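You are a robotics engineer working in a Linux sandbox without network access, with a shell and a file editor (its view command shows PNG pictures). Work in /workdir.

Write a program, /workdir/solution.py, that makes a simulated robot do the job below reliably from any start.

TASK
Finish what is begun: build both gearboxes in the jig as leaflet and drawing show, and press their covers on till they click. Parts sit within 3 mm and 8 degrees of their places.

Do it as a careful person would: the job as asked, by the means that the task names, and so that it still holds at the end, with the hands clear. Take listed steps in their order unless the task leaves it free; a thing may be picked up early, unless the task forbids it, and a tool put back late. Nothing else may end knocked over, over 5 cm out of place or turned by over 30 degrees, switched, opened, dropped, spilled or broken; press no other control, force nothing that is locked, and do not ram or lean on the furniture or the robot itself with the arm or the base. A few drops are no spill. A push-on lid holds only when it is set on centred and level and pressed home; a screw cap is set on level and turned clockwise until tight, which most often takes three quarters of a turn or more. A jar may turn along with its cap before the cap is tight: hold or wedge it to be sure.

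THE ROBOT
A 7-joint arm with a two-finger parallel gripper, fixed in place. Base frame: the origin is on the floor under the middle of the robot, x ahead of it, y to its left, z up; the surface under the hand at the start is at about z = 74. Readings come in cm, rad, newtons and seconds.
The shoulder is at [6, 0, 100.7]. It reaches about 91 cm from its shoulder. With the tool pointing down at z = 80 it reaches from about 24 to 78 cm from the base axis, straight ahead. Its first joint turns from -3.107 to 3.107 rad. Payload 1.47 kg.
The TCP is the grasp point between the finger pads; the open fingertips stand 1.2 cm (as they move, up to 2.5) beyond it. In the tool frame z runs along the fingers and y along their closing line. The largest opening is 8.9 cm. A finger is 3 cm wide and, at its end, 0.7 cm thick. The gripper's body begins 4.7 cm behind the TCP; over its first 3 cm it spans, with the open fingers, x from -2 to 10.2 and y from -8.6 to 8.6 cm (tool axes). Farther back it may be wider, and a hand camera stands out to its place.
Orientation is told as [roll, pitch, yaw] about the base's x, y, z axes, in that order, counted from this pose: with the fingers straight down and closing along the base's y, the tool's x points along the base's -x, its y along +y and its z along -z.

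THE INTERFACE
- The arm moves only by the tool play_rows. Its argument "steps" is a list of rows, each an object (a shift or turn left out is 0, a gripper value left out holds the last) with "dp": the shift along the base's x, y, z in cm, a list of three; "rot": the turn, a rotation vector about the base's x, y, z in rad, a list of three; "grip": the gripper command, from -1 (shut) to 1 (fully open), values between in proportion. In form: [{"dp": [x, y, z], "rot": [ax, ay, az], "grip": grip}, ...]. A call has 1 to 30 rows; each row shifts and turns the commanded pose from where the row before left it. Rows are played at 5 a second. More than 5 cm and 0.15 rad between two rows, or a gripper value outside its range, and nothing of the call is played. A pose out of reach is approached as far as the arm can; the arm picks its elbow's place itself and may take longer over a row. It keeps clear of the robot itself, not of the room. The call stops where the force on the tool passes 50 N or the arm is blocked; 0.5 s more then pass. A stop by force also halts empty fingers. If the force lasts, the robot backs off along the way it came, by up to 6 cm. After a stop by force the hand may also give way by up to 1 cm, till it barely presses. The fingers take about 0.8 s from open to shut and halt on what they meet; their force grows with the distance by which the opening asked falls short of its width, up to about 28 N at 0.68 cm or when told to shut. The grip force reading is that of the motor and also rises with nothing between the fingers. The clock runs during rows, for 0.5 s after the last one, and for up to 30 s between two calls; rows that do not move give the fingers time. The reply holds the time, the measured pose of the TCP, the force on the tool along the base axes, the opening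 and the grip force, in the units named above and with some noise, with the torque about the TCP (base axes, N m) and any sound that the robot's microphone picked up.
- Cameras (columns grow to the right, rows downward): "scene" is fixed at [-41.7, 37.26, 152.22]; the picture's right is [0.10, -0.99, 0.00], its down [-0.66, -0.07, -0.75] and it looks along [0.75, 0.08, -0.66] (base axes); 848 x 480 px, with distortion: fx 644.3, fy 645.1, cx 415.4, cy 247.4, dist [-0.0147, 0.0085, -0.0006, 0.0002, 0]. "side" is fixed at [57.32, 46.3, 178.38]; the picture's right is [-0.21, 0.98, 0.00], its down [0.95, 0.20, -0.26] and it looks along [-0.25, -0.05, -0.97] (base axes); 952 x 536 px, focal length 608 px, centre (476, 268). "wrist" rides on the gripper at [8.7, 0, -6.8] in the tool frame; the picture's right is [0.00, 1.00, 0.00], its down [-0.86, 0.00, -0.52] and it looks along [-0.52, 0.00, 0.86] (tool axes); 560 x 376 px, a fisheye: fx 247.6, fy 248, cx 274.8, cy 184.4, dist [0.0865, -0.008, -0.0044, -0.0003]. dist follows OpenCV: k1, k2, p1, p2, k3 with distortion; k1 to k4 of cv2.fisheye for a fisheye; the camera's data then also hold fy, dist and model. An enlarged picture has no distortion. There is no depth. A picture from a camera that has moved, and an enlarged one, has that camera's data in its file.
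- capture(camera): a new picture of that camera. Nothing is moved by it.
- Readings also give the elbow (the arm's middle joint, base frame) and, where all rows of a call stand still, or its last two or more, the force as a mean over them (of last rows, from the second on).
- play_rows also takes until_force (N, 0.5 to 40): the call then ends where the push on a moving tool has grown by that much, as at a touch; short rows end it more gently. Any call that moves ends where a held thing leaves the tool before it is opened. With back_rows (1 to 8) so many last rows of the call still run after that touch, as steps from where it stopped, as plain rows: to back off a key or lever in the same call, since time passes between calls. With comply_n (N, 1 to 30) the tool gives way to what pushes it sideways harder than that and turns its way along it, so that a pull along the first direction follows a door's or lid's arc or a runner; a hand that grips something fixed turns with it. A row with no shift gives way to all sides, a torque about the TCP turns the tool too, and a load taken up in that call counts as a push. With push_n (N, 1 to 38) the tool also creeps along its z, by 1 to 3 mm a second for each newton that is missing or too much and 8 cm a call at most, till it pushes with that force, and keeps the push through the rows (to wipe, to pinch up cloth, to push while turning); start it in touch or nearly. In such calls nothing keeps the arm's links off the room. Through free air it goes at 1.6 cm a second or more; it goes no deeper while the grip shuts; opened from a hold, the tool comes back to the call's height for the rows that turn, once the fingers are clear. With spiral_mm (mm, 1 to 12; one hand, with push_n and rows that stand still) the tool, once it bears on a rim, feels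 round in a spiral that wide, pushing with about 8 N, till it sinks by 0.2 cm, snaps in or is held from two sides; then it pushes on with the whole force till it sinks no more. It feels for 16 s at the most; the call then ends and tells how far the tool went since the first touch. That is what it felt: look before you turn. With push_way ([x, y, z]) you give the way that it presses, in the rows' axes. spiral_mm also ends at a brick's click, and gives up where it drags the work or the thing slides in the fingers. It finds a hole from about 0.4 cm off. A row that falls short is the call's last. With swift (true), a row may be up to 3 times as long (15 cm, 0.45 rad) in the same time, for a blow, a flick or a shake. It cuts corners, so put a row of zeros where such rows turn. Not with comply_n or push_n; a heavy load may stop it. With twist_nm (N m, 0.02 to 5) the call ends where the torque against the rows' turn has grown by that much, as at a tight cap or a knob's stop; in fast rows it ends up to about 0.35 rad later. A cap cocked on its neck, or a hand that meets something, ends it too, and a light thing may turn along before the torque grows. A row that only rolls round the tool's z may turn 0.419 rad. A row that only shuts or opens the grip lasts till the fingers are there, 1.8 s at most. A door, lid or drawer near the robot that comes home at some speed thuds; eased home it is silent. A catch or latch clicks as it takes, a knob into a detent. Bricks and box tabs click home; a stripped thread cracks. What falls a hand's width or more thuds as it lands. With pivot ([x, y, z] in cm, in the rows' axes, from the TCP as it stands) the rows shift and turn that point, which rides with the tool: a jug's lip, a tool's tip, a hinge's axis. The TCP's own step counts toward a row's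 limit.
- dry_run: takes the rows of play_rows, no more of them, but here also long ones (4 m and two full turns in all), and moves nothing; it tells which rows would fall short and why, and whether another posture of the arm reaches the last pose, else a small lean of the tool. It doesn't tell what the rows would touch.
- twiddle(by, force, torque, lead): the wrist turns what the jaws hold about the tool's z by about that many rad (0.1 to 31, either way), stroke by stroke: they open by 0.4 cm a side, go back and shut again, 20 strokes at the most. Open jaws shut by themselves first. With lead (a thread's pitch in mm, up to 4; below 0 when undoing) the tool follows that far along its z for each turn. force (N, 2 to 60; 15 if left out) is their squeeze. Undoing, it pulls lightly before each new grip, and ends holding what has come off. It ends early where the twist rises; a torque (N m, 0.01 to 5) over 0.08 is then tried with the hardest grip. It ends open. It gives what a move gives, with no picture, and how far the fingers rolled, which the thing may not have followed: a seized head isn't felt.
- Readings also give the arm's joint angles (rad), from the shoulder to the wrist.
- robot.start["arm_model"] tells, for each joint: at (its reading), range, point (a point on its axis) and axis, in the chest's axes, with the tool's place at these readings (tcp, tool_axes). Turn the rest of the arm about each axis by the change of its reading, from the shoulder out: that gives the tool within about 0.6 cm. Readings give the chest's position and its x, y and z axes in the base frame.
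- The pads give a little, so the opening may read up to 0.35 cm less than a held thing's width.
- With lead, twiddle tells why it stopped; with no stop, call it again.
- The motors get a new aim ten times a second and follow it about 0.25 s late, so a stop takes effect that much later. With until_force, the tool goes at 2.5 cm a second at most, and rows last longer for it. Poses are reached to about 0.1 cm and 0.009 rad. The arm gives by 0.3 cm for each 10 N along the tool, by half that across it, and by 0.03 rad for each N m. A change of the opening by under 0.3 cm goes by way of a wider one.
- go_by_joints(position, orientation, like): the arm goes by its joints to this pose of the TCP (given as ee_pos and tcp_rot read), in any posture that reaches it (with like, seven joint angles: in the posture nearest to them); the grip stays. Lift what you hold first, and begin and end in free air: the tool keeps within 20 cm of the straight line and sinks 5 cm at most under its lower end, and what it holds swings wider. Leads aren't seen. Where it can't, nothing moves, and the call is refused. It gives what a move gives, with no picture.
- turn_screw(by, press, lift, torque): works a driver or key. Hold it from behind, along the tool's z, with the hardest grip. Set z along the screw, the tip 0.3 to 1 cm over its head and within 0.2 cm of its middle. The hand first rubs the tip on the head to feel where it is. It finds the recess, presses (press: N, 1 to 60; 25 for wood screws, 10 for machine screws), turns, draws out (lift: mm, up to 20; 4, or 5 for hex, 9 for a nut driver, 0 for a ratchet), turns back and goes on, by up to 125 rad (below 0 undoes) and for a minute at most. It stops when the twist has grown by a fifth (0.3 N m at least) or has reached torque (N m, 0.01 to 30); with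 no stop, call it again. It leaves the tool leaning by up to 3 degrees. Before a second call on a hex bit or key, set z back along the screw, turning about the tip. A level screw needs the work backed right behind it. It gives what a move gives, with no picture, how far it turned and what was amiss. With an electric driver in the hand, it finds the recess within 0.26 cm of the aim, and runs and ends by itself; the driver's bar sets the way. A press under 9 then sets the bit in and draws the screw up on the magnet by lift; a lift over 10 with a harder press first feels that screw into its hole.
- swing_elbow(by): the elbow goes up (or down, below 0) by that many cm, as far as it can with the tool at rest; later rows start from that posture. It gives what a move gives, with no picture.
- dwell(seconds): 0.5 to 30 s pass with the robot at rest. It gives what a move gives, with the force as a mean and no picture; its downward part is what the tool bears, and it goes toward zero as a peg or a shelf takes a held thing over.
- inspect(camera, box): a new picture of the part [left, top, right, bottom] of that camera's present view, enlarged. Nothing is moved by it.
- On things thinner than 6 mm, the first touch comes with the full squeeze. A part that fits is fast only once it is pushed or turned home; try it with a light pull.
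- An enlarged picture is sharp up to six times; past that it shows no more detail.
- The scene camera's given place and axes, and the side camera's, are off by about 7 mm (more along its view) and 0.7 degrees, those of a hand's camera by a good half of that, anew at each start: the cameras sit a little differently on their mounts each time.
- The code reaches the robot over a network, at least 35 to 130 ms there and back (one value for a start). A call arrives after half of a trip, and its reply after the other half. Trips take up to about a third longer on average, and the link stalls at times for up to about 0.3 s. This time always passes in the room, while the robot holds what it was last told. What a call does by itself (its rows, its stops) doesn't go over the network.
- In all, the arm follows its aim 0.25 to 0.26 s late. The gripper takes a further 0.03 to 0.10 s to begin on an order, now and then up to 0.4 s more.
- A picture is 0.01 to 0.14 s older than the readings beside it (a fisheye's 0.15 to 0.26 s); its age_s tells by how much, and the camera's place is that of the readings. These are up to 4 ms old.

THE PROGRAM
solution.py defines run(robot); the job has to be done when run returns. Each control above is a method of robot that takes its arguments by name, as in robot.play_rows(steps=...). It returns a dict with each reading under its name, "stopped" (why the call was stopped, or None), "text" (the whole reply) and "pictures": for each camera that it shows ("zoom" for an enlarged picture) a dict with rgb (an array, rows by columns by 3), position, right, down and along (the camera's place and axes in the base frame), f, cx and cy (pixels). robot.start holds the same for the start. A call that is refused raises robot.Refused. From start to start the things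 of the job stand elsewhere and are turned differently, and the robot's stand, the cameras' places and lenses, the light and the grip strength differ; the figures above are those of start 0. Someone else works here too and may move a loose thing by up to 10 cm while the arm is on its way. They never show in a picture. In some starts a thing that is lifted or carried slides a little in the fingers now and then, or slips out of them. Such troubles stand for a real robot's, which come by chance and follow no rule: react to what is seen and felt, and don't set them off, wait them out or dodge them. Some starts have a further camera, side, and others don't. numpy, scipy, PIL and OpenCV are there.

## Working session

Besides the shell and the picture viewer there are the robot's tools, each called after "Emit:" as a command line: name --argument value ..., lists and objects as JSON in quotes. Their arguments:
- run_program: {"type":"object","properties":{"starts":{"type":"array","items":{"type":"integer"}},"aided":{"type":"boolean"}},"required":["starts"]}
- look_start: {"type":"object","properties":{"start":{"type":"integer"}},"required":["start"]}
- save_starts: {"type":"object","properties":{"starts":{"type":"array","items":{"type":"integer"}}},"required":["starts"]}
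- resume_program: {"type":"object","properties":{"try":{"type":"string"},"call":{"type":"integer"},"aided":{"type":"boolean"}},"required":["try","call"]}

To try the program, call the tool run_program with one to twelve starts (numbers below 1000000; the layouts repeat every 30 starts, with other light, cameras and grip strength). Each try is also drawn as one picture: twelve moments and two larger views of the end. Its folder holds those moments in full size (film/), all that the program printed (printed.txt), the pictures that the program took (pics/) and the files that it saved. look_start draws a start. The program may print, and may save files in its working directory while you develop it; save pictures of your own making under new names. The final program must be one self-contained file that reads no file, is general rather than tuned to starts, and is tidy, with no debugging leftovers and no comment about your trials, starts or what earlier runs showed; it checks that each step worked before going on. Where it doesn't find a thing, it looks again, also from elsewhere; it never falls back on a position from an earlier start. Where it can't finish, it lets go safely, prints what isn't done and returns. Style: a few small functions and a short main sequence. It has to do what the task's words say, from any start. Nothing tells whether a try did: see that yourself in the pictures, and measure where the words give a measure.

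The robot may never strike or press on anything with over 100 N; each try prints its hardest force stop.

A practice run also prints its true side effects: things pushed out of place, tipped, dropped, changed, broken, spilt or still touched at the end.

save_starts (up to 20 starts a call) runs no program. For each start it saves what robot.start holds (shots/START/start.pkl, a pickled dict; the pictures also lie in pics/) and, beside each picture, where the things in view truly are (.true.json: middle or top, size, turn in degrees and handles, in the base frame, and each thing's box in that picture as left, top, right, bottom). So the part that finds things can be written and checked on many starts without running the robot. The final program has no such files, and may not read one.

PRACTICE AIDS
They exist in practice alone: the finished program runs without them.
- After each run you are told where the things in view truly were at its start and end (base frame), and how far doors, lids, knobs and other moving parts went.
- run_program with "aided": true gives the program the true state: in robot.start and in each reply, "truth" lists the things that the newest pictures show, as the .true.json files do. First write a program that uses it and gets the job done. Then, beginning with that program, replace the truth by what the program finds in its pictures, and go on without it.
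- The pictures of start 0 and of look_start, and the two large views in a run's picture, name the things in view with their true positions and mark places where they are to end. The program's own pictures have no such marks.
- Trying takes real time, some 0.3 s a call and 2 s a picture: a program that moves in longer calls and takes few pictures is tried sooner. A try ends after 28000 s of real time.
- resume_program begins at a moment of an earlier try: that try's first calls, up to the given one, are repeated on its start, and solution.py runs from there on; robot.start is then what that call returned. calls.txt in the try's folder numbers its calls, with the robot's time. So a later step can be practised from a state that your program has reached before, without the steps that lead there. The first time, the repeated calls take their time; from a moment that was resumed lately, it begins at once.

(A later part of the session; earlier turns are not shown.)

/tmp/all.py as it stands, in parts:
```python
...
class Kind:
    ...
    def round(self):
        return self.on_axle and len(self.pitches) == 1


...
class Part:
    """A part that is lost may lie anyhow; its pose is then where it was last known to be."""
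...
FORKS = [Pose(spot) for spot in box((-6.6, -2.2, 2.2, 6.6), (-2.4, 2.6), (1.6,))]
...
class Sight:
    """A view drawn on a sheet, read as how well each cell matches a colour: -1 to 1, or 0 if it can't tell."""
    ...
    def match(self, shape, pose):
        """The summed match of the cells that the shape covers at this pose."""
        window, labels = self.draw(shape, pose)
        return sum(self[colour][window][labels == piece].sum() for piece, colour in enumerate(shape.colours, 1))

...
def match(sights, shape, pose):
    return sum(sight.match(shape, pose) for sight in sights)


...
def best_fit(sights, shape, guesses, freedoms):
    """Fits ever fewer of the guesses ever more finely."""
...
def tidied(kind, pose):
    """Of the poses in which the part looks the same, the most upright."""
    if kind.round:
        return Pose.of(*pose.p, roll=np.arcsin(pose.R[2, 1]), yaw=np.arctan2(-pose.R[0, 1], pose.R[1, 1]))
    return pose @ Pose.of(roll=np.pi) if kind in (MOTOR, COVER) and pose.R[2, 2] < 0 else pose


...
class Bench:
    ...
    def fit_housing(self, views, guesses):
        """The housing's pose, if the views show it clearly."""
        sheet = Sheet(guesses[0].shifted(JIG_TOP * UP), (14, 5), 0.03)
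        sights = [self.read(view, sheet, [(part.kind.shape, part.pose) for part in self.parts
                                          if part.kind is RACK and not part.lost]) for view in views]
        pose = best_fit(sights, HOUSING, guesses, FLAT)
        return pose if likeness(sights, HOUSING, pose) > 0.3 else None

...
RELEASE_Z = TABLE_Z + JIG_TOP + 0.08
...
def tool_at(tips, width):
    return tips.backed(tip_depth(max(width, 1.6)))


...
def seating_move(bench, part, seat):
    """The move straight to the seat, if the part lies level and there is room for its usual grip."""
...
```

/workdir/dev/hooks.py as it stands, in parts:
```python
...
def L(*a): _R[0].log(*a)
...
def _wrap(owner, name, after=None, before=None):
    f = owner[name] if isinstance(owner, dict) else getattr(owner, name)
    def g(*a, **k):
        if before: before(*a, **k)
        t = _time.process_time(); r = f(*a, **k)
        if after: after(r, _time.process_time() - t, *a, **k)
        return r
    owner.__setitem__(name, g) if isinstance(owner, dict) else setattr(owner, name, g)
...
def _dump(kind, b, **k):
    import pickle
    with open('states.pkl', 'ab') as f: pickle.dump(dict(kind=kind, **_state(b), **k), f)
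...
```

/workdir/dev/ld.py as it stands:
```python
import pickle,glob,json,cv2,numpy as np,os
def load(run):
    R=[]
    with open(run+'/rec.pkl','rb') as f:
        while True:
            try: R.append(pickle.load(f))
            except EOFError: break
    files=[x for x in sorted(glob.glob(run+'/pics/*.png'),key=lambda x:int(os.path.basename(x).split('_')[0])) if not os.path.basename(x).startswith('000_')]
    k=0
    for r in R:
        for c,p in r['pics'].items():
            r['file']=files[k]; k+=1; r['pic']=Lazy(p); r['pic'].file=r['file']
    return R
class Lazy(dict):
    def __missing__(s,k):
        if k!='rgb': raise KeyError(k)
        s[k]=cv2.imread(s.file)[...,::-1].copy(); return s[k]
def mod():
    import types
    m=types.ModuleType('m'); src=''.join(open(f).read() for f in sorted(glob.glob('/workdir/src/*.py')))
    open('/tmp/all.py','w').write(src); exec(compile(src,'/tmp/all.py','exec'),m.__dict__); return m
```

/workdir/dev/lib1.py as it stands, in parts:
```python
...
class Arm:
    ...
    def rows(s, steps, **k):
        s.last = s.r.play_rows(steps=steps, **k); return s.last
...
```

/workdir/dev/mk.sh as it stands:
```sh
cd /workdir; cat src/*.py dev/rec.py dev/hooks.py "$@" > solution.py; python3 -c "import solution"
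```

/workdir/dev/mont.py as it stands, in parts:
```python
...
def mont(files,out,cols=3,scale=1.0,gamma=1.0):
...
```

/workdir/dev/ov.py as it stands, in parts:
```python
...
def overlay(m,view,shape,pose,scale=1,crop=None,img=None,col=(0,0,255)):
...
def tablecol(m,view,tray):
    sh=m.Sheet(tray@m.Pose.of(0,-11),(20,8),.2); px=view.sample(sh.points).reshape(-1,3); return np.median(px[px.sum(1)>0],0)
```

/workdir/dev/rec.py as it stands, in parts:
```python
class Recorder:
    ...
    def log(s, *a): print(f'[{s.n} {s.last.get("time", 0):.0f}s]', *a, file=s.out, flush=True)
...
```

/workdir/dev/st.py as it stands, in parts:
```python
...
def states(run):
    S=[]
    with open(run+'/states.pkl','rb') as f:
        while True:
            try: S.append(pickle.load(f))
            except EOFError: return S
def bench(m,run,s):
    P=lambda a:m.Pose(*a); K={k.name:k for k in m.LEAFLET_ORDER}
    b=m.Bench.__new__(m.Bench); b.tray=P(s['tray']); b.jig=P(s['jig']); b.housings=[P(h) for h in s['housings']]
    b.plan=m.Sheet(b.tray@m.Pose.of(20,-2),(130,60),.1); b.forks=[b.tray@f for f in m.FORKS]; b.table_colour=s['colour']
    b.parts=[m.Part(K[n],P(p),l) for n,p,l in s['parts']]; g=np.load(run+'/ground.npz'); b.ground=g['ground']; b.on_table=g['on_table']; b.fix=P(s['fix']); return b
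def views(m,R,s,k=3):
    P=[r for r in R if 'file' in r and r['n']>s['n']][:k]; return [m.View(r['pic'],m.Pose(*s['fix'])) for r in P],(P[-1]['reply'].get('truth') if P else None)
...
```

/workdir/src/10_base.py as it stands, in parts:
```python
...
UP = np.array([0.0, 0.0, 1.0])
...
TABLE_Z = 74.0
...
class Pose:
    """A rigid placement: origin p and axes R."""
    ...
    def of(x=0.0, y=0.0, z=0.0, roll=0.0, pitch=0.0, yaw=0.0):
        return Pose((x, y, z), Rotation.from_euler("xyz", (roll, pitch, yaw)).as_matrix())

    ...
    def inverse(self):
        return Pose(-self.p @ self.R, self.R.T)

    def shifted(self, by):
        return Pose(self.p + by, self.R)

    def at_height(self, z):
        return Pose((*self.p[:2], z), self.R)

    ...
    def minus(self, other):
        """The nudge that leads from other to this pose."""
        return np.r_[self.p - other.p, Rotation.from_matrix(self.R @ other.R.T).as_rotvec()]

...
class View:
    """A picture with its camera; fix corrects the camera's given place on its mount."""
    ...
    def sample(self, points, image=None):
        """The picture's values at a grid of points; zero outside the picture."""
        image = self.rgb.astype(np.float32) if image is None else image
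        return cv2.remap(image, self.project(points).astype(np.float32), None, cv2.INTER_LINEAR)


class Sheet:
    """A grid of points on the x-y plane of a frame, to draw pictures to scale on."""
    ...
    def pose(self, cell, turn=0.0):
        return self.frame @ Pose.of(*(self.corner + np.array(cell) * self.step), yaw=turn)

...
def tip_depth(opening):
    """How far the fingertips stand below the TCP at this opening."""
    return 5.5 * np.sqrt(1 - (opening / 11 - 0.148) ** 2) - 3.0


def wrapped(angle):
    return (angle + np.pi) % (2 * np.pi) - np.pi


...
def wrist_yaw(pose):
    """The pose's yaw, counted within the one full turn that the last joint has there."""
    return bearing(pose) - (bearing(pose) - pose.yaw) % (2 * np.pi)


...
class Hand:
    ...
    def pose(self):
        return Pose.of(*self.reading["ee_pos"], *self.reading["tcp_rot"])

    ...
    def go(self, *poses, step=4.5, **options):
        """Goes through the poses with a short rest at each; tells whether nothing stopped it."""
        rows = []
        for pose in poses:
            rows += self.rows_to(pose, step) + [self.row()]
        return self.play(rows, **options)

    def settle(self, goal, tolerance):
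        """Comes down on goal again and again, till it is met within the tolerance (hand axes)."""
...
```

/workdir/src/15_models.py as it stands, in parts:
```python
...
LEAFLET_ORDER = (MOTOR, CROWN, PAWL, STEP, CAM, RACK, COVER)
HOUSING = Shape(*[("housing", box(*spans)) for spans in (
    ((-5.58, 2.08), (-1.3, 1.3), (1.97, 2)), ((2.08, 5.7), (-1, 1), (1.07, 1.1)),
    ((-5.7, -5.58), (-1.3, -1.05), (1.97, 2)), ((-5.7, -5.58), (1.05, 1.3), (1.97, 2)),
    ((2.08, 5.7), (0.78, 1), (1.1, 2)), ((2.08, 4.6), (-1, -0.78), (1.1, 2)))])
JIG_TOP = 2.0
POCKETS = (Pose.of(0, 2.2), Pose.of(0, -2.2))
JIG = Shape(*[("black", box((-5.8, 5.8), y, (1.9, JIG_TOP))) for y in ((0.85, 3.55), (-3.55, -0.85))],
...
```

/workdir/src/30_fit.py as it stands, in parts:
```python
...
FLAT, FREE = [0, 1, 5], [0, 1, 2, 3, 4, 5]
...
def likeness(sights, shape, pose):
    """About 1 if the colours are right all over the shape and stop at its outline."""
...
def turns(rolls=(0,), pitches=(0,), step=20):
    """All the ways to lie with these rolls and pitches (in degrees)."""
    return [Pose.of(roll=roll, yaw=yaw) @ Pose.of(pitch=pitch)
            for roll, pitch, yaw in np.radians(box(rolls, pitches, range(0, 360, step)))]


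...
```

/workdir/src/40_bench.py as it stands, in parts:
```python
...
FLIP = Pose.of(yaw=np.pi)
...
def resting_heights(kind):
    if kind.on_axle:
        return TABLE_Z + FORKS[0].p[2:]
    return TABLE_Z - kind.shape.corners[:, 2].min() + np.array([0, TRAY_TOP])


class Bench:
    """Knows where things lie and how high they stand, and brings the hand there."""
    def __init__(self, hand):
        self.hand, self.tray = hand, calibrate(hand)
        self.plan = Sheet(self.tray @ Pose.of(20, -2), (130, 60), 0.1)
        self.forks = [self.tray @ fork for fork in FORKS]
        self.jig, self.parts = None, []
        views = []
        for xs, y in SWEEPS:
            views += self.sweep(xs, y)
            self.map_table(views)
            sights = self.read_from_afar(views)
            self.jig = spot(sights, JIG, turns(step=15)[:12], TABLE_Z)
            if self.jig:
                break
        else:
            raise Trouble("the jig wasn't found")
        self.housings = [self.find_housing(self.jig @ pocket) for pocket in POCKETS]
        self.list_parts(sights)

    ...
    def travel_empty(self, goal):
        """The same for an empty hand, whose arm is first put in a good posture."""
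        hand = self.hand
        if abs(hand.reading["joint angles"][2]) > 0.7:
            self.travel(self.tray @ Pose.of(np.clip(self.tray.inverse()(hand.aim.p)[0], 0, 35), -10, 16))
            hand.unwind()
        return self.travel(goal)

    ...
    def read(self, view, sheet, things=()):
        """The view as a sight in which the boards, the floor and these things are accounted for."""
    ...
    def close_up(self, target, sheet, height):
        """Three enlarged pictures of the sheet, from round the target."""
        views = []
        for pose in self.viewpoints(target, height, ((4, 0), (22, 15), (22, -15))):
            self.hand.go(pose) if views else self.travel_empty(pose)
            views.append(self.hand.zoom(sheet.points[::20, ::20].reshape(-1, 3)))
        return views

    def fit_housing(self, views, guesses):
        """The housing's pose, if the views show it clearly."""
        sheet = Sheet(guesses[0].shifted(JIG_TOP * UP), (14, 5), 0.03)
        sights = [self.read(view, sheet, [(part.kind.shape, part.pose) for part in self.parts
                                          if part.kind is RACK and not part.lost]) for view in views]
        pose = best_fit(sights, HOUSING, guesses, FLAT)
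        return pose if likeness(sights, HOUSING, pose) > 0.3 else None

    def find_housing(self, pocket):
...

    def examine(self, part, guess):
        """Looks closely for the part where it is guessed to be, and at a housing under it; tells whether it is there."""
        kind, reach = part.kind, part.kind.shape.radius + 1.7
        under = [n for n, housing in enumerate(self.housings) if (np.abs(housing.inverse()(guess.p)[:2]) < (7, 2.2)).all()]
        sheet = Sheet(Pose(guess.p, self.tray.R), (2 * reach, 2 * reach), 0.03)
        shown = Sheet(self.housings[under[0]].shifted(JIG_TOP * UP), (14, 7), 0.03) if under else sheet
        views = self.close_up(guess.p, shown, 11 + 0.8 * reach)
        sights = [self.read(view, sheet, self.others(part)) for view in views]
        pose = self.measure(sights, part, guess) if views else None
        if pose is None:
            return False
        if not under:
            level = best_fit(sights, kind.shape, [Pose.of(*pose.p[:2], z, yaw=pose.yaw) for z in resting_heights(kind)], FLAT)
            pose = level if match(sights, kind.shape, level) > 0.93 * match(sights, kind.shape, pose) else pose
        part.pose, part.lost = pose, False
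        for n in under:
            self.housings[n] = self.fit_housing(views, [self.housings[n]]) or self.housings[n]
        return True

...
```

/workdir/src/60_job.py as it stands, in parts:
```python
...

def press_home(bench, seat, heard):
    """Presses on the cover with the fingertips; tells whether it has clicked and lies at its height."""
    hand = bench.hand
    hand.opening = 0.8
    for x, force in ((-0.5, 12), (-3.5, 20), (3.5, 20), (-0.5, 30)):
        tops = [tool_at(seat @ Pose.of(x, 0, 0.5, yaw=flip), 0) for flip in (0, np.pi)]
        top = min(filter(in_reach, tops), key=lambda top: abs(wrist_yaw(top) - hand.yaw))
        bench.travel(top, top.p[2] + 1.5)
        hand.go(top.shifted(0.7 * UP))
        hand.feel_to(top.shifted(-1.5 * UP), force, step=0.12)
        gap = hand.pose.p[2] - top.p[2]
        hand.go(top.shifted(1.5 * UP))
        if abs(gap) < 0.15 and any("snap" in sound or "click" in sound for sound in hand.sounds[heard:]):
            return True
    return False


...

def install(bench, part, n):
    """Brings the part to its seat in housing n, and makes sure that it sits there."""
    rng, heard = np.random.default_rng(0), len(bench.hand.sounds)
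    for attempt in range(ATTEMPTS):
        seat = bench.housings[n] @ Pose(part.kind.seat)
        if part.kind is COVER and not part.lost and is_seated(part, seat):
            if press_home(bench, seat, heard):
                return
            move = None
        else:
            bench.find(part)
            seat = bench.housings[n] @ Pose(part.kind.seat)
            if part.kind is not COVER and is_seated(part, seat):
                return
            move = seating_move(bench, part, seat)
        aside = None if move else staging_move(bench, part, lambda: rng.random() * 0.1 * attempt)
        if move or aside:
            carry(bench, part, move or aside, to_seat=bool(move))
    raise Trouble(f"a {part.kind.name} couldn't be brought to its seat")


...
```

```bash
cd /workdir && cat > dev/calls.py <<'EOF'
import sys; sys.path.insert(0,'/workdir/dev')
from st import *
m=mod(); run=sys.argv[1]; R=load(run); a,b=int(sys.argv[2]),int(sys.argv[3]); S=states(run); s=[s for s in S if s['n']<=max(a,S[0]['n'])][-1]; tray=m.Pose(*s['tray']); J=m.Pose(m.Pose(*s['jig']).p,tray.R)
for r in R:
    if a<=r['n']<=b and r['name']!='inspect':
        d=r['reply']; k={x:y for x,y in r['args'].items() if x not in('steps','seconds','position','orientation','like')}; st=r['args'].get('steps',[])
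        p=m.Pose.of(*d['ee_pos'],*d['tcp_rot'])
        print(r['n'],r['name'][:5],len(st) or '',k or '',f"g{(st[-1]['grip']+1)*4.45:.2f}" if st else '','->',J.inverse()(p.p),f"y{np.degrees(m.wrapped(p.yaw-J.yaw)):.0f} w{d['grip_width']} gf{d['grip_force']} F{d['ft_force']}",(d['stopped'] or '')[:50])
EOF
python3 dev/calls.py runs/017_start2 278 284; python3 dev/calls.py runs/017_start2 378 394; grep housing runs/017_start*/log.txt | cut -c1-110
```

```text
278 play_ 30  g1.26 -> [-0.68  2.86  7.36] y180 w1.23 gf0.0 F[-0.2, -0.1, 0.6] 
279 play_ 1  g1.26 -> [-0.68  2.79  7.35] y180 w1.23 gf0.1 F[0.6, -0.6, -0.6] 
280 play_ 2  g1.26 -> [-0.68  2.81  7.35] y180 w1.23 gf0.0 F[0.1, -0.1, 0.3] 
281 play_ 7 {'until_force': 6} g1.26 -> [-0.69  2.81  5.03] y180 w1.23 gf0.0 F[0.4, -0.2, 0.4] 
282 play_ 5  g0.00 -> [-0.68  2.86  5.17] y180 w0.0 gf21.8 F[-0.3, -1.0, 2.7] 
283 play_ 3  g1.26 -> [-0.67  2.81  5.07] y180 w1.29 gf0.0 F[-0.2, -0.6, 0.3] 
284 play_ 4  g1.26 -> [-0.66  2.8   6.55] y180 w1.29 gf0.1 F[0.4, -0.3, 0.2] 
378 play_ 5  g3.20 -> [-23.44   6.     6.46] y0 w3.18 gf0.0 F[0.2, 1.2, -0.2] 
379 play_ 2  g3.20 -> [-23.46   6.05   5.81] y0 w3.18 gf0.0 F[-0.7, -0.2, -0.3] 
380 play_ 7 {'until_force': 6} g3.20 -> [-23.46   6.01   3.51] y0 w3.18 gf0.1 F[-0.6, 0.5, 1.4] 
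381 play_ 4  g3.20 -> [-23.51   6.07   3.52] y0 w3.18 gf0.0 F[0.3, 0.0, -0.5] 
382 play_ 5  g1.70 -> [-23.51   6.07   3.52] y0 w2.21 gf10.7 F[0.2, -0.3, -0.2] 
383 play_ 4  g1.70 -> [-23.44   6.13   4.67] y0 w2.21 gf10.9 F[-0.7, 0.8, -0.1] 
384 play_ 9  g1.70 -> [ 0.43 -2.22  6.36] y0 w2.21 gf11.2 F[0.5, 0.3, 0.1] 
385 play_ 2  g1.70 -> [ 0.33 -2.13  5.76] y0 w2.21 gf11.3 F[0.0, -0.4, -0.3] 
386 play_ 4 {'until_force': 5} g1.70 -> [ 0.25 -2.08  4.51] y0 w2.21 gf10.8 F[0.5, -0.2, -0.7] stopped in row 4: the force on the tool changed by
387 play_ 4  g1.70 -> [ 0.17 -2.16  4.67] y0 w2.21 gf10.7 F[-0.9, -0.8, 0.3] 
388 play_ 4  g1.70 -> [ 0.17 -2.14  4.56] y0 w2.21 gf11.6 F[0.6, 0.8, -0.4] 
389 play_ 4  g1.70 -> [ 0.18 -2.12  4.56] y0 w2.21 gf11.0 F[0.8, 0.9, -0.5] 
390 play_ 3  g2.80 -> [ 0.18 -2.12  4.56] y0 w2.82 gf0.0 F[0.5, 0.6, 0.0] 
391 play_ 3  g2.00 -> [ 0.18 -2.12  4.57] y0 w2.17 gf2.3 F[0.3, -0.4, 0.2] 
392 play_ 3  g2.80 -> [ 0.18 -2.12  4.57] y0 w2.8 gf0.2 F[-0.3, -0.3, 0.0] 
393 play_ 4  g2.80 -> [ 0.29 -2.11  6.13] y0 w2.8 gf0.0 F[-0.6, 0.0, -0.4] 
394 play_ 5  g2.80 -> [ 7.92 -2.04  8.46] y0 w2.8 gf0.1 F[-0.5, 1.5, 0.3] 
runs/017_start0/log.txt:[55 80s]   housing [-0.05  2.23  0.  ] y-0 0.0 err [-0.11 -0.13]
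runs/017_start0/log.txt:[64 90s]   housing [-0.04 -2.14  0.  ] y-0 -0.0 err [-0.04 -0.04]
runs/017_start0/log.txt:[121 208s]   housing [-0.15  2.19  0.  ] y1 0.6 err [-0.15 -0.1 ]
runs/017_start0/log.txt:[152 256s]   housing [ 0.12 -2.21  0.  ] y-0 -0.3 err [ 0.05 -0.05]
runs/017_start2/log.txt:[55 84s]   housing [-0.01  2.14  0.  ] y-180 -0.1 err [-0.13  0.02]
runs/017_start2/log.txt:[64 94s]   housing [ 0.01 -2.28  0.  ] y-180 0.1 err [-0.14  0.05]
runs/017_start2/log.txt:[117 199s]   housing [0.03 2.12 0.  ] y-180 0.2 err [-0.17  0.04]
runs/017_start2/log.txt:[149 254s]   housing [ 0.05 -2.28  0.  ] y-180 0.1 err [-0.18  0.06]
runs/017_start2/log.txt:[186 306s]   housing [0.01 2.12 0.  ] y-180 0.2 err [-0.16  0.04]
runs/017_start2/log.txt:[241 396s]   housing [-0.    2.12  0.  ] y-180 0.2 err [-0.14  0.04]
runs/017_start2/log.txt:[277 445s]   housing [ 0.02 -2.32  0.  ] y-180 0.1 err [-0.08  0.02]
runs/017_start2/log.txt:[293 481s]   housing [ 0.01 -2.23  0.  ] y-180 0.1 err [-0.08  0.07]
runs/017_start2/log.txt:[310 507s]   housing [ 0.03 -2.2   0.  ] y-180 0.1 err [-0.09  0.04]
runs/017_start2/log.txt:[368 596s]   housing [ 0.06 -2.17  0.  ] y-180 0.1 err [-0.13  0.02]
runs/017_start2/log.txt:[402 643s]   housing [-0.01  2.12  0.  ] y-180 0.2 err [-0.13  0.04]
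runs/017_start2/log.txt:[411 681s]   housing [-0.02  2.12  0.  ] y-180 0.2 err [-0.13  0.04]
runs/017_start2/log.txt:[420 701s]   housing [-0.    2.15  0.  ] y-180 0.2 err [-0.14  0.01]
runs/017_start2/log.txt:[429 722s]   housing [-0.04  2.11  0.  ] y-180 0.1 err [-0.1   0.04]
runs/017_start2/log.txt:[438 742s]   housing [-0.02  2.11  0.  ] y-180 0.1 err [-0.13  0.04]
runs/017_start2/log.txt:[447 763s]   housing [-0.    2.11  0.  ] y-180 0.1 err [-0.14  0.04]
runs/017_start2/log.txt:[456 783s]   housing [-0.04  2.14  0.  ] y-180 0.1 err [-0.1   0.01]
runs/017_start2/log.txt:[465 803s]   housing [-0.01  2.14  0.  ] y-180 0.1 err [-0.14  0.02]
runs/017_start2/log.txt:[474 824s]   housing [-0.02  2.12  0.  ] y-180 0.3 err [-0.12  0.03]
```

```bash
cd /workdir && cat > dev/t_house.py <<'EOF'
import sys; sys.path.insert(0,'/workdir/dev')
from st import *
m=mod(); rows=[]
for run in sys.argv[1:]:
    R=load(run); S=states(run); acc=[]
    for i,s in enumerate(S):
        if s['kind']!='housing': continue
        b=bench(m,run,s); V,T=views(m,R,s); pk=m.Pose(*s['pocket']); h=b.fit_housing(V,[pk,pk@m.FLIP])
        sh=m.Sheet(h.shifted(2*m.UP),(13,3.4),.01)
        acc+= [v.sample(sh.points) for v in V]
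    im=np.mean(acc,0)[::-1]; im=(255*np.clip(im/140,0,1)**.6).astype(np.uint8)[...,::-1].copy()
    for u in (-5.7,-1.73,-.76,.23,1.25,2.08,5.7):
        x=int(round((u+6.5)*100)); im[:25,x]=(0,0,255); im[-25:,x]=(0,0,255); im[140:200,x]=(0,0,255)
    rows.append(im)
cv2.imwrite('v/a.png',np.vstack(rows))
EOF
python3 dev/t_house.py runs/015_start2 runs/017_start2 runs/017_start0
```

```text
(no output)
```

View /workdir/v/a.png

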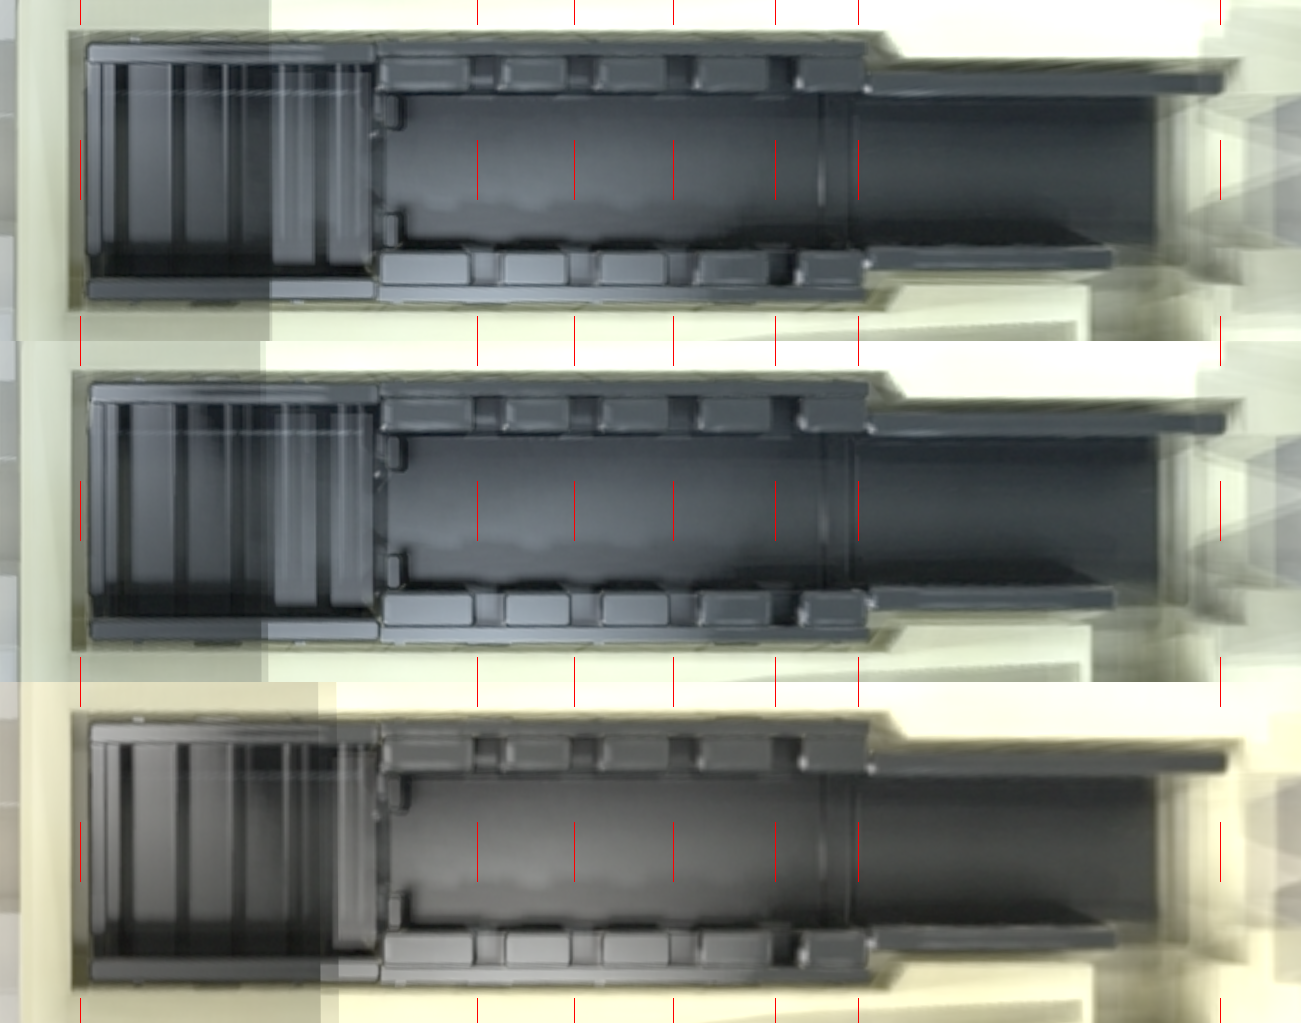

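```bash
cd /workdir && python3 - <<'EOF'
def sub(path, old, new, count=1):
    s=open(path).read(); assert old in s, (path, old); open(path,'w').write(s.replace(old,new,count))
N='src/40_bench.py'
sub(N,'''        return pose if likeness(sights, HOUSING, pose) > 0.3 else None
''','''        return by_notches(views, pose) if likeness(sights, HOUSING, pose) > 0.3 else None
''')
F='src/30_fit.py'
open(F,'a').write('''

def by_notches(views, housing):
    """The housing's pose, shifted along it to where the pictures show the edges of its notches."""
    shifts, contrast = np.arange(-0.15, 0.25, 0.005), 0
    edges = np.add.outer([kind.seat[0] for kind in LEAFLET_ORDER if kind.on_axle], (-NOTCH / 2, NOTCH / 2)).ravel()
    for view, side in itertools.product(views, (-0.97, 0.97)):
        wall = Sheet(housing @ Pose.of(0, side, JIG_TOP), (5, 0.24), 0.01)
        profile = np.log(view.sample(wall.points).mean((0, 2)) + 8)
        slope = np.sqrt(np.abs(ndimage.gaussian_filter1d(profile, 2, order=1)))
        contrast += np.interp(np.add.outer(shifts, edges), np.linspace(-2.5, 2.5, len(slope)), slope).sum(1)
    return housing @ Pose.of(shifts[contrast.argmax()])
''')
sub('src/15_models.py',"JIG_TOP = 2.0\n","NOTCH = 0.31\nJIG_TOP = 2.0\n")
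EOF
cat > dev/t_house2.py <<'EOF'
import sys; sys.path.insert(0,'/workdir/dev')
from st import *
m=mod(); rows=[]; bn=m.by_notches; m.by_notches=lambda v,p:p
for run in sys.argv[1:]:
    R=load(run); S=states(run); out=[]; acc=[]
    for i,s in enumerate(S):
        b=bench(m,run,s)
        if s['kind']=='housing': pk=m.Pose(*s['pocket']); G=[pk,pk@m.FLIP]
        elif s['kind']=='examine':
            G=[h for h in b.housings if (np.abs(h.inverse()(s['guess'][0])[:2])<(7,2.2)).all()][:1]
            if not G: continue
        else: continue
        V,T=views(m,R,s); h=b.fit_housing(V,G); h2=bn(V,h); J=m.Pose(b.jig.p,b.tray.R).inverse()
        one=[(h.inverse()@bn([v],h)).p[0] for v in V]
        print(s['n'],J(h.p)[:2],'->',J(h2.p)[0].round(3),'shift',(h.inverse()@h2).p[0].round(3),np.round(one,3))
EOF
python3 dev/t_house2.py runs/015_start2 runs/017_start2 runs/017_start0
```

```text
46 [-0.02  2.32] -> 0.029 shift 0.045 [0.06 0.04 0.04]
55 [-0.04 -2.08] -> 0.033 shift 0.075 [0.09 0.09 0.07]
121 [-0.02  2.33] -> 0.062 shift 0.085 [0.1  0.09 0.1 ]
225 [-0.08 -2.11] -> 0.046 shift 0.125 [0.09 0.12 0.14]
264 [-0.04  2.38] -> 0.045 shift 0.085 [0.09 0.1  0.07]
46 [ 0.01 -2.14] -> 0.091 shift 0.085 [0.1  0.1  0.07]
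55 [-0.01  2.28] -> 0.089 shift 0.095 [0.09 0.1  0.1 ]
108 [-0.03 -2.12] -> 0.092 shift 0.125 [0.14 0.12 0.1 ]
140 [-0.04  2.28] -> 0.091 shift 0.135 [0.12 0.15 0.14]
177 [-0.02 -2.12] -> 0.089 shift 0.105 [0.1  0.12 0.1 ]
232 [ 0.   -2.12] -> 0.107 shift 0.105 [0.1  0.12 0.09]
268 [-0.02  2.32] -> 0.076 shift 0.095 [0.12 0.1  0.1 ]
284 [-0.01  2.23] -> 0.064 shift 0.075 [0.07 0.07 0.09]
301 [-0.03  2.2 ] -> 0.078 shift 0.105 [0.1  0.12 0.09]
359 [-0.06  2.17] -> 0.064 shift 0.125 [0.1  0.12 0.07]
393 [ 0.01 -2.12] -> 0.088 shift 0.075 [0.07 0.09 0.09]
402 [ 0.01 -2.12] -> 0.11 shift 0.095 [0.1  0.09 0.1 ]
411 [ 0.   -2.15] -> 0.086 shift 0.085 [0.1  0.1  0.07]
420 [ 0.04 -2.11] -> 0.092 shift 0.055 [0.1  0.06 0.04]
429 [ 0.01 -2.11] -> 0.089 shift 0.075 [0.07 0.1  0.06]
438 [-0.   -2.11] -> 0.084 shift 0.085 [0.07 0.1  0.09]
447 [ 0.04 -2.14] -> 0.092 shift 0.055 [0.06 0.07 0.03]
456 [ 0.   -2.14] -> 0.079 shift 0.075 [0.12 0.1  0.07]
465 [ 0.02 -2.12] -> 0.093 shift 0.075 [0.07 0.07 0.07]
46 [-0.05  2.23] -> 0.049 shift 0.095 [0.1  0.09 0.1 ]
55 [-0.04 -2.14] -> 0.052 shift 0.095 [0.1 0.1 0.1]
112 [-0.15  2.19] -> 0.054 shift 0.205 [0.2 0.2 0.2]
143 [ 0.12 -2.21] -> 0.153 shift 0.035 [0.04 0.03 0.04]
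```

```bash
cd /workdir && cat > dev/t_fork.py <<'EOF'
import sys; sys.path.insert(0,'/workdir/dev')
from st import *
m=mod(); ims=[]
for run,ns in (('runs/017_start2',(149,241,368)),('runs/017_start0',(152,241))):
    R=load(run); S=[s for s in states(run) if s['kind']=='examine' and s['n'] in ns]
    for s in S:
        b=bench(m,run,s); V,T=views(m,R,s); f=min(b.forks,key=lambda f:np.linalg.norm(f.p-s['guess'][0])); sh=m.Sheet(f,(3,2.8),.0125)
        for v in V:
            im=(255*np.clip(v.sample(sh.points)[::-1]/200,0,1)**.8).astype(np.uint8)[...,::-1].copy(); im[::4,120]=(0,0,255); im[112,::4]=(0,0,255); ims.append(im)
mont(ims,'v/a.jpg',6)
EOF
python3 dev/t_fork.py; sed -n 1,5p runs/017_start2/calls.txt; sed -n '186,187p' runs/017_start2/calls.txt | cut -c1-200
```

```text
1 4.1 s play_rows
2 5.7 s dwell
3 5.8 s capture
4 11.9 s play_rows
5 13.1 s play_rows
186 306.1 s inspect
187 317.3 s play_rows
```

View /workdir/v/a.jpg

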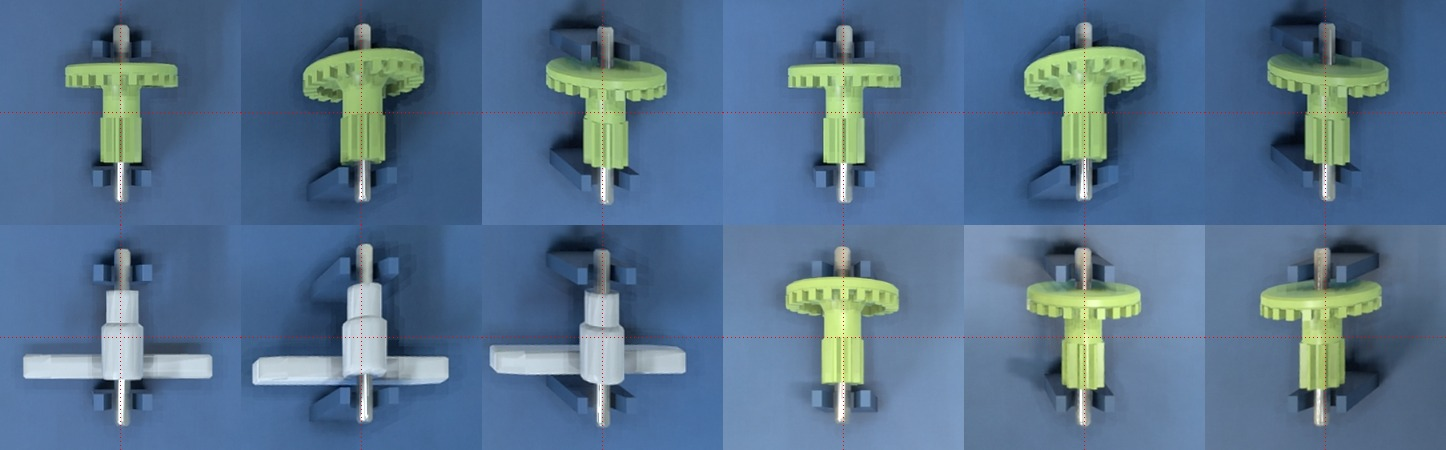

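```bash
cd /workdir && cat > dev/t_bias.py <<'EOF'
import sys; sys.path.insert(0,'/workdir/dev')
from st import *
m=mod(); D={}
for run in sorted(glob.glob('runs/014_*')):
    R=load(run); fix,tray=cal(m,run); col=tablecol(m,m.View([r for r in R if 'file' in r and r['tag']=='over'][0]['pic'],fix),tray)
    for K,u in zip((m.CROWN,m.PAWL,m.STEP,m.CAM),(-6.6,-2.2,2.2,6.6)):
        V=[m.View(r['pic'],fix) for r in R if 'file' in r and r['tag']=='fork '+K.name]; f=tray@m.Pose.of(u,-2.4,1.6)
        D.setdefault(K,[]).append(([m.Sight(v,m.Sheet(f,(5,5),.03),col) for v in V],f,V))
if __name__=='__main__':
  for K,d in D.items():
    out=[]
    for S,f,V in d:
        p=m.tidied(K,m.best_fit(S,K.shape,[f],m.FREE)); q=f.inverse()@p; fl=m.best_fit(S,K.shape,[f@m.FLIP],m.FLAT)
        out.append(np.r_[q.p,np.degrees(q.minus(m.Pose())[3:]),m.likeness(S,K.shape,p),m.match(S,K.shape,fl)/m.match(S,K.shape,p)])
    print(K.name,np.mean(out,0),np.std(out,0))
  ims=[overlay(m,v,K.shape,d[i][1],1.5,330) for K,d in D.items() for i in (0,) for v in d[i][2]]
  mont(ims,'v/a.jpg',6,.75)
EOF
python3 dev/t_bias.py
```

```text
crown wheel [ 0.01  0.02 -0.01  2.09  0.01  0.56  0.74  0.19] [0.01 0.01 0.02 0.35 0.01 0.37 0.01 0.01]
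stop pawl [ 0.01  0.    0.03  0.11  0.68  0.07  0.78 -0.09] [0.01 0.01 0.02 0.62 0.67 0.05 0.02 0.02]
step wheel [0.02 0.01 0.02 0.67 0.   0.3  0.65 0.74] [0.01 0.   0.02 0.6  0.   0.3  0.04 0.01]
cam wheel [ 0.03  0.01 -0.01  1.96  0.01  0.5   0.64  0.42] [0.01 0.01 0.01 0.33 0.01 0.37 0.03 0.01]
```

View /workdir/v/a.jpg

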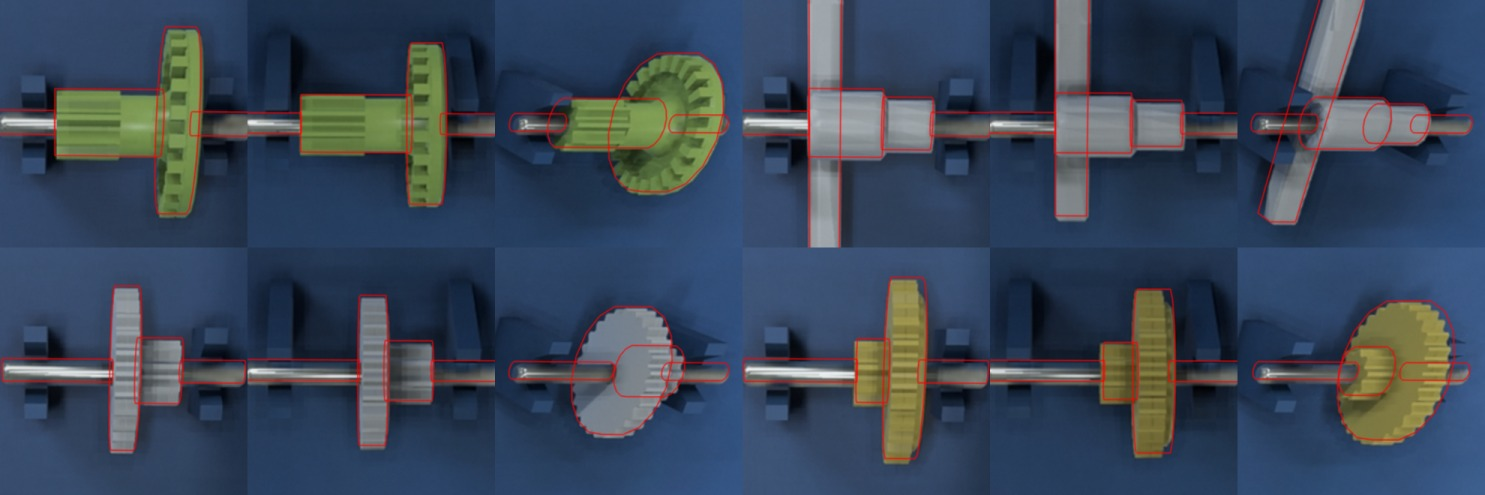

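```bash
cd /workdir && python3 - <<'EOF'
def sub(path, old, new, count=1):
    s=open(path).read(); assert old in s, (path, old); open(path,'w').write(s.replace(old,new,count))
N='src/40_bench.py'
s=open(N).read(); a=s.index("        if not under:\n"); b=s.index("        part.pose, part.lost = pose, False")
s=s[:a]+s[b:]
s=s.replace("        part.pose, part.lost = pose, False","        part.pose, part.lost = pose if under else self.at_rest(sights, kind, pose), False")
s=s.replace('''    def examine(self''','''    def at_rest(self, sights, kind, pose):
        """The pose made exact, if the part lies in a fork or flat on the table or the tray."""
        if kind.on_axle:
            for fork in (fork @ flip for fork in self.forks for flip in (Pose(), FLIP)):
                miss = (fork.inverse() @ pose).minus(Pose())
                if (np.abs(miss) < (0.15, 0.7, 0.17, 0.15, 0.1, 0.1)).all():
                    return fork @ Pose.of(y=miss[1])
            return pose
        level = best_fit(sights, kind.shape, [Pose.of(*pose.p[:2], z, yaw=pose.yaw) for z in resting_heights(kind)], FLAT)
        return level if match(sights, kind.shape, level) > 0.93 * match(sights, kind.shape, pose) else pose

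    def examine(self''')
s=s.replace('''    if kind.on_axle:
        return TABLE_Z + FORKS[0].p[2:]
''','')
s=s.replace("((4, 0), (22, 15), (22, -15))","((3, 0), (24, 21), (24, -21))")
s=s.replace("turns(step=15)[:12]","[Pose.of(yaw=yaw) for yaw in np.radians(range(-90, 90, 15))]")
open(N,'w').write(s)
sub('src/30_fit.py',"np.arange(-0.15, 0.25, 0.005)","np.arange(-0.15, 0.33, 0.005)")
J='src/60_job.py'
sub(J,'''def press_home(''','''def rub_in(bench, part, seat):
    """Rolls an axle that lies on the walls into its notches, with a fingertip on each of its ends."""
    hand, side = bench.hand, np.sign(seat.inverse()(part.pose.p)[0])
    hand.opening = 1.55
    tool = min((tool_at(seat @ Pose.of(1, yaw=flip), 0).at_height(RELEASE_Z + tip_depth(hand.opening)) for flip in (0, np.pi)),
               key=lambda tool: abs(wrist_yaw(tool) - wrist_yaw(bench.tray)))
    first, last = (tool.shifted(way * 0.5 * seat.R[:, 0]) for way in (side, -side))
    if bench.travel_empty(first) and hand.go(first.shifted(0.4 * UP)) and hand.settle(first.shifted(0.4 * UP), 0.05):
        hand.go(first, last, first, step=0.1)
    hand.go(hand.aim.shifted(1.5 * UP), step=0.5)


def press_home(''')
sub(J,'''            move = seating_move(bench, part, seat)
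''','''            if lies_on_walls(part, seat) and attempt % 4 < 3:
                rub_in(bench, part, seat)
                continue
            move = seating_move(bench, part, seat)
''')
sub(J,'''def install(''','''def lies_on_walls(part, seat):
    lying = seat.inverse() @ part.pose
    return part.kind.on_axle and (np.abs(lying.minus(Pose())) < (0.6, 0.4, 0.5, 0.25, 0.5, 0.4)).all()


def install(''')
EOF
cat > dev/resume.py <<'EOF'
"""usage: resume.py RUN CALL FIRST_STEP [N_STEPS]  -> dev/res_snip.py (state at or before CALL; steps counted 0..13)"""
import sys,base64,zlib; sys.path.insert(0,'/workdir/dev')
from st import *
run,call,first=sys.argv[1],int(sys.argv[2]),int(sys.argv[3]); count=int(sys.argv[4]) if len(sys.argv)>4 else 14
S=states(run); s=[s for s in S if s['n']<=call][-1]; g=np.load(run+'/ground.npz')
s=dict(s); s['ground']=g['ground']; s['on_table']=g['on_table']
blob=base64.b64encode(zlib.compress(pickle.dumps(s),9)).decode(); print('state of call',s['n'],s['kind'],len(blob))
open('dev/res_snip.py','w').write(f'''

def _init(b, hand):
    import base64, zlib, pickle
    s = pickle.loads(zlib.decompress(base64.b64decode("{blob}")))
    P = lambda a: Pose(*a); K = {{k.name: k for k in LEAFLET_ORDER}}
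    b.hand = hand; hand.fix = P(s['fix']); b.tray = P(s['tray']); b.jig = P(s['jig']); b.housings = [P(h) for h in s['housings']]
    b.plan = Sheet(b.tray @ Pose.of(20, -2), (130, 60), .1); b.forks = [b.tray @ f for f in FORKS]; b.table_colour = s['colour']
    b.parts = [Part(K[n], P(p), l) for n, p, l in s['parts']]; b.ground = s['ground']; b.on_table = s['on_table']
    np.savez_compressed('ground.npz', ground=b.ground, on_table=b.on_table)
Bench.__init__ = _init
_inst, _cnt = install, [0]
def install(b, part, n):
    _cnt[0] += 1
    if {first} < _cnt[0] <= {first + count}: _inst(b, part, n)
_run2 = run
def run(robot):
    a = robot.dwell(seconds=.5); a = dict(a); a['pictures'] = robot.capture(camera='wrist')['pictures']
    class W:
        start = a; Refused = robot.Refused
        def __getattr__(s, k): return getattr(robot, k)
    _run2(W())
''')
EOF
cat > dev/show.sh <<'EOF'
cd /workdir; for r in "$@"; do echo "== $r: $(cat $r/printed.txt | cut -c1-200)"; grep -v -e "  housing" -e "] parts" -e "] sweep" $r/log.txt | sed -e 's/stopped in row \([0-9]*\): /r\1 /' -e 's/the force on the tool changed by as much as was asked/FORCE/' -e 's/; the commanded pose[^[]*/ /' -e 's/\[\] //' | cut -c1-150; done
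EOF
cat >> dev/hooks.py <<'EOF'
_wrap(_G, 'rub_in', before=lambda b, part, seat: (L('RUB'), _dump('rub', b)))
EOF
python3 dev/resume.py runs/017_start2 402 4 && bash dev/mk.sh dev/res_snip.py
```

```text
state of call 402 examine 28992
```

Emit:
resume_program --try "017_start2" --call 402 --aided true

```text
start 2: the program ran to its end; ended at 1559 s after 521 calls; force stops 0; side effects: none; picture: runs/018_start2/film.png
truly, at the start (base frame, cm): housing half middle [43.0, 37.2, 75.4], turned -45.0 degrees; can motor middle [23.2, 30.1, 74.8], turned -24.0 degrees; crown wheel middle [26.0, 59.7, 75.6], turned -45.0 degrees; stop pawl middle [29.1, 56.6, 75.5], turned -45.0 degrees; step wheel middle [32.2, 53.5, 75.6], turned -45.0 degrees; cam wheel middle [35.3, 50.4, 75.6], turned -45.0 degrees; slide rack middle [47.0, 41.3, 74.3], turned 100.0 degrees; housing half middle [39.9, 34.1, 75.4], turned -45.0 degrees; can motor middle [30.8, 40.5, 74.8], turned -40.0 degrees; crown wheel middle [22.4, 56.2, 75.6], turned -45.0 degrees; stop pawl middle [25.5, 53.1, 75.5], turned -45.0 degrees; step wheel middle [28.6, 50.0, 75.6], turned -45.0 degrees; cam wheel middle [31.8, 46.9, 75.6], turned -45.0 degrees; slide rack middle [29.9, 34.3, 74.3], turned -164.0 degrees; housing cover middle [53.8, 10.4, 74.5], turned -111.0 degrees; housing cover middle [43.5, 15.4, 74.5], turned 16.0 degrees
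truly, at the end (base frame, cm): housing half middle [43.1, 37.4, 75.4], turned -45.0 degrees; can motor middle [40.4, 40.1, 75.9], turned -44.0 degrees; crown wheel middle [38.8, 35.4, 75.8], turned -46.0 degrees; stop pawl middle [40.2, 34.0, 75.7], turned -45.0 degrees; cam wheel middle [40.9, 33.2, 75.8], turned -45.0 degrees; slide rack middle [46.3, 34.2, 75.4], turned -45.0 degrees; housing half middle [40.0, 34.2, 75.4], turned -45.0 degrees; can motor middle [37.4, 36.9, 75.9], turned -45.0 degrees; crown wheel middle [22.4, 56.2, 75.6], turned -45.0 degrees; stop pawl middle [43.3, 37.2, 75.7], turned -45.0 degrees; slide rack middle [43.1, 31.1, 75.4], turned -45.0 degrees; housing cover middle [43.1, 37.4, 76.5], turned -45.0 degrees; housing cover middle [40.0, 34.2, 76.5], turned -45.0 degrees; gearbox leaflet middle [45.8, 70.3, 87.3], turned -45.0 degrees; gearbox drawing middle [75.3, 36.8, 87.3], turned -48.0 degrees
Both gearboxes are built, and their covers have clicked on.
```

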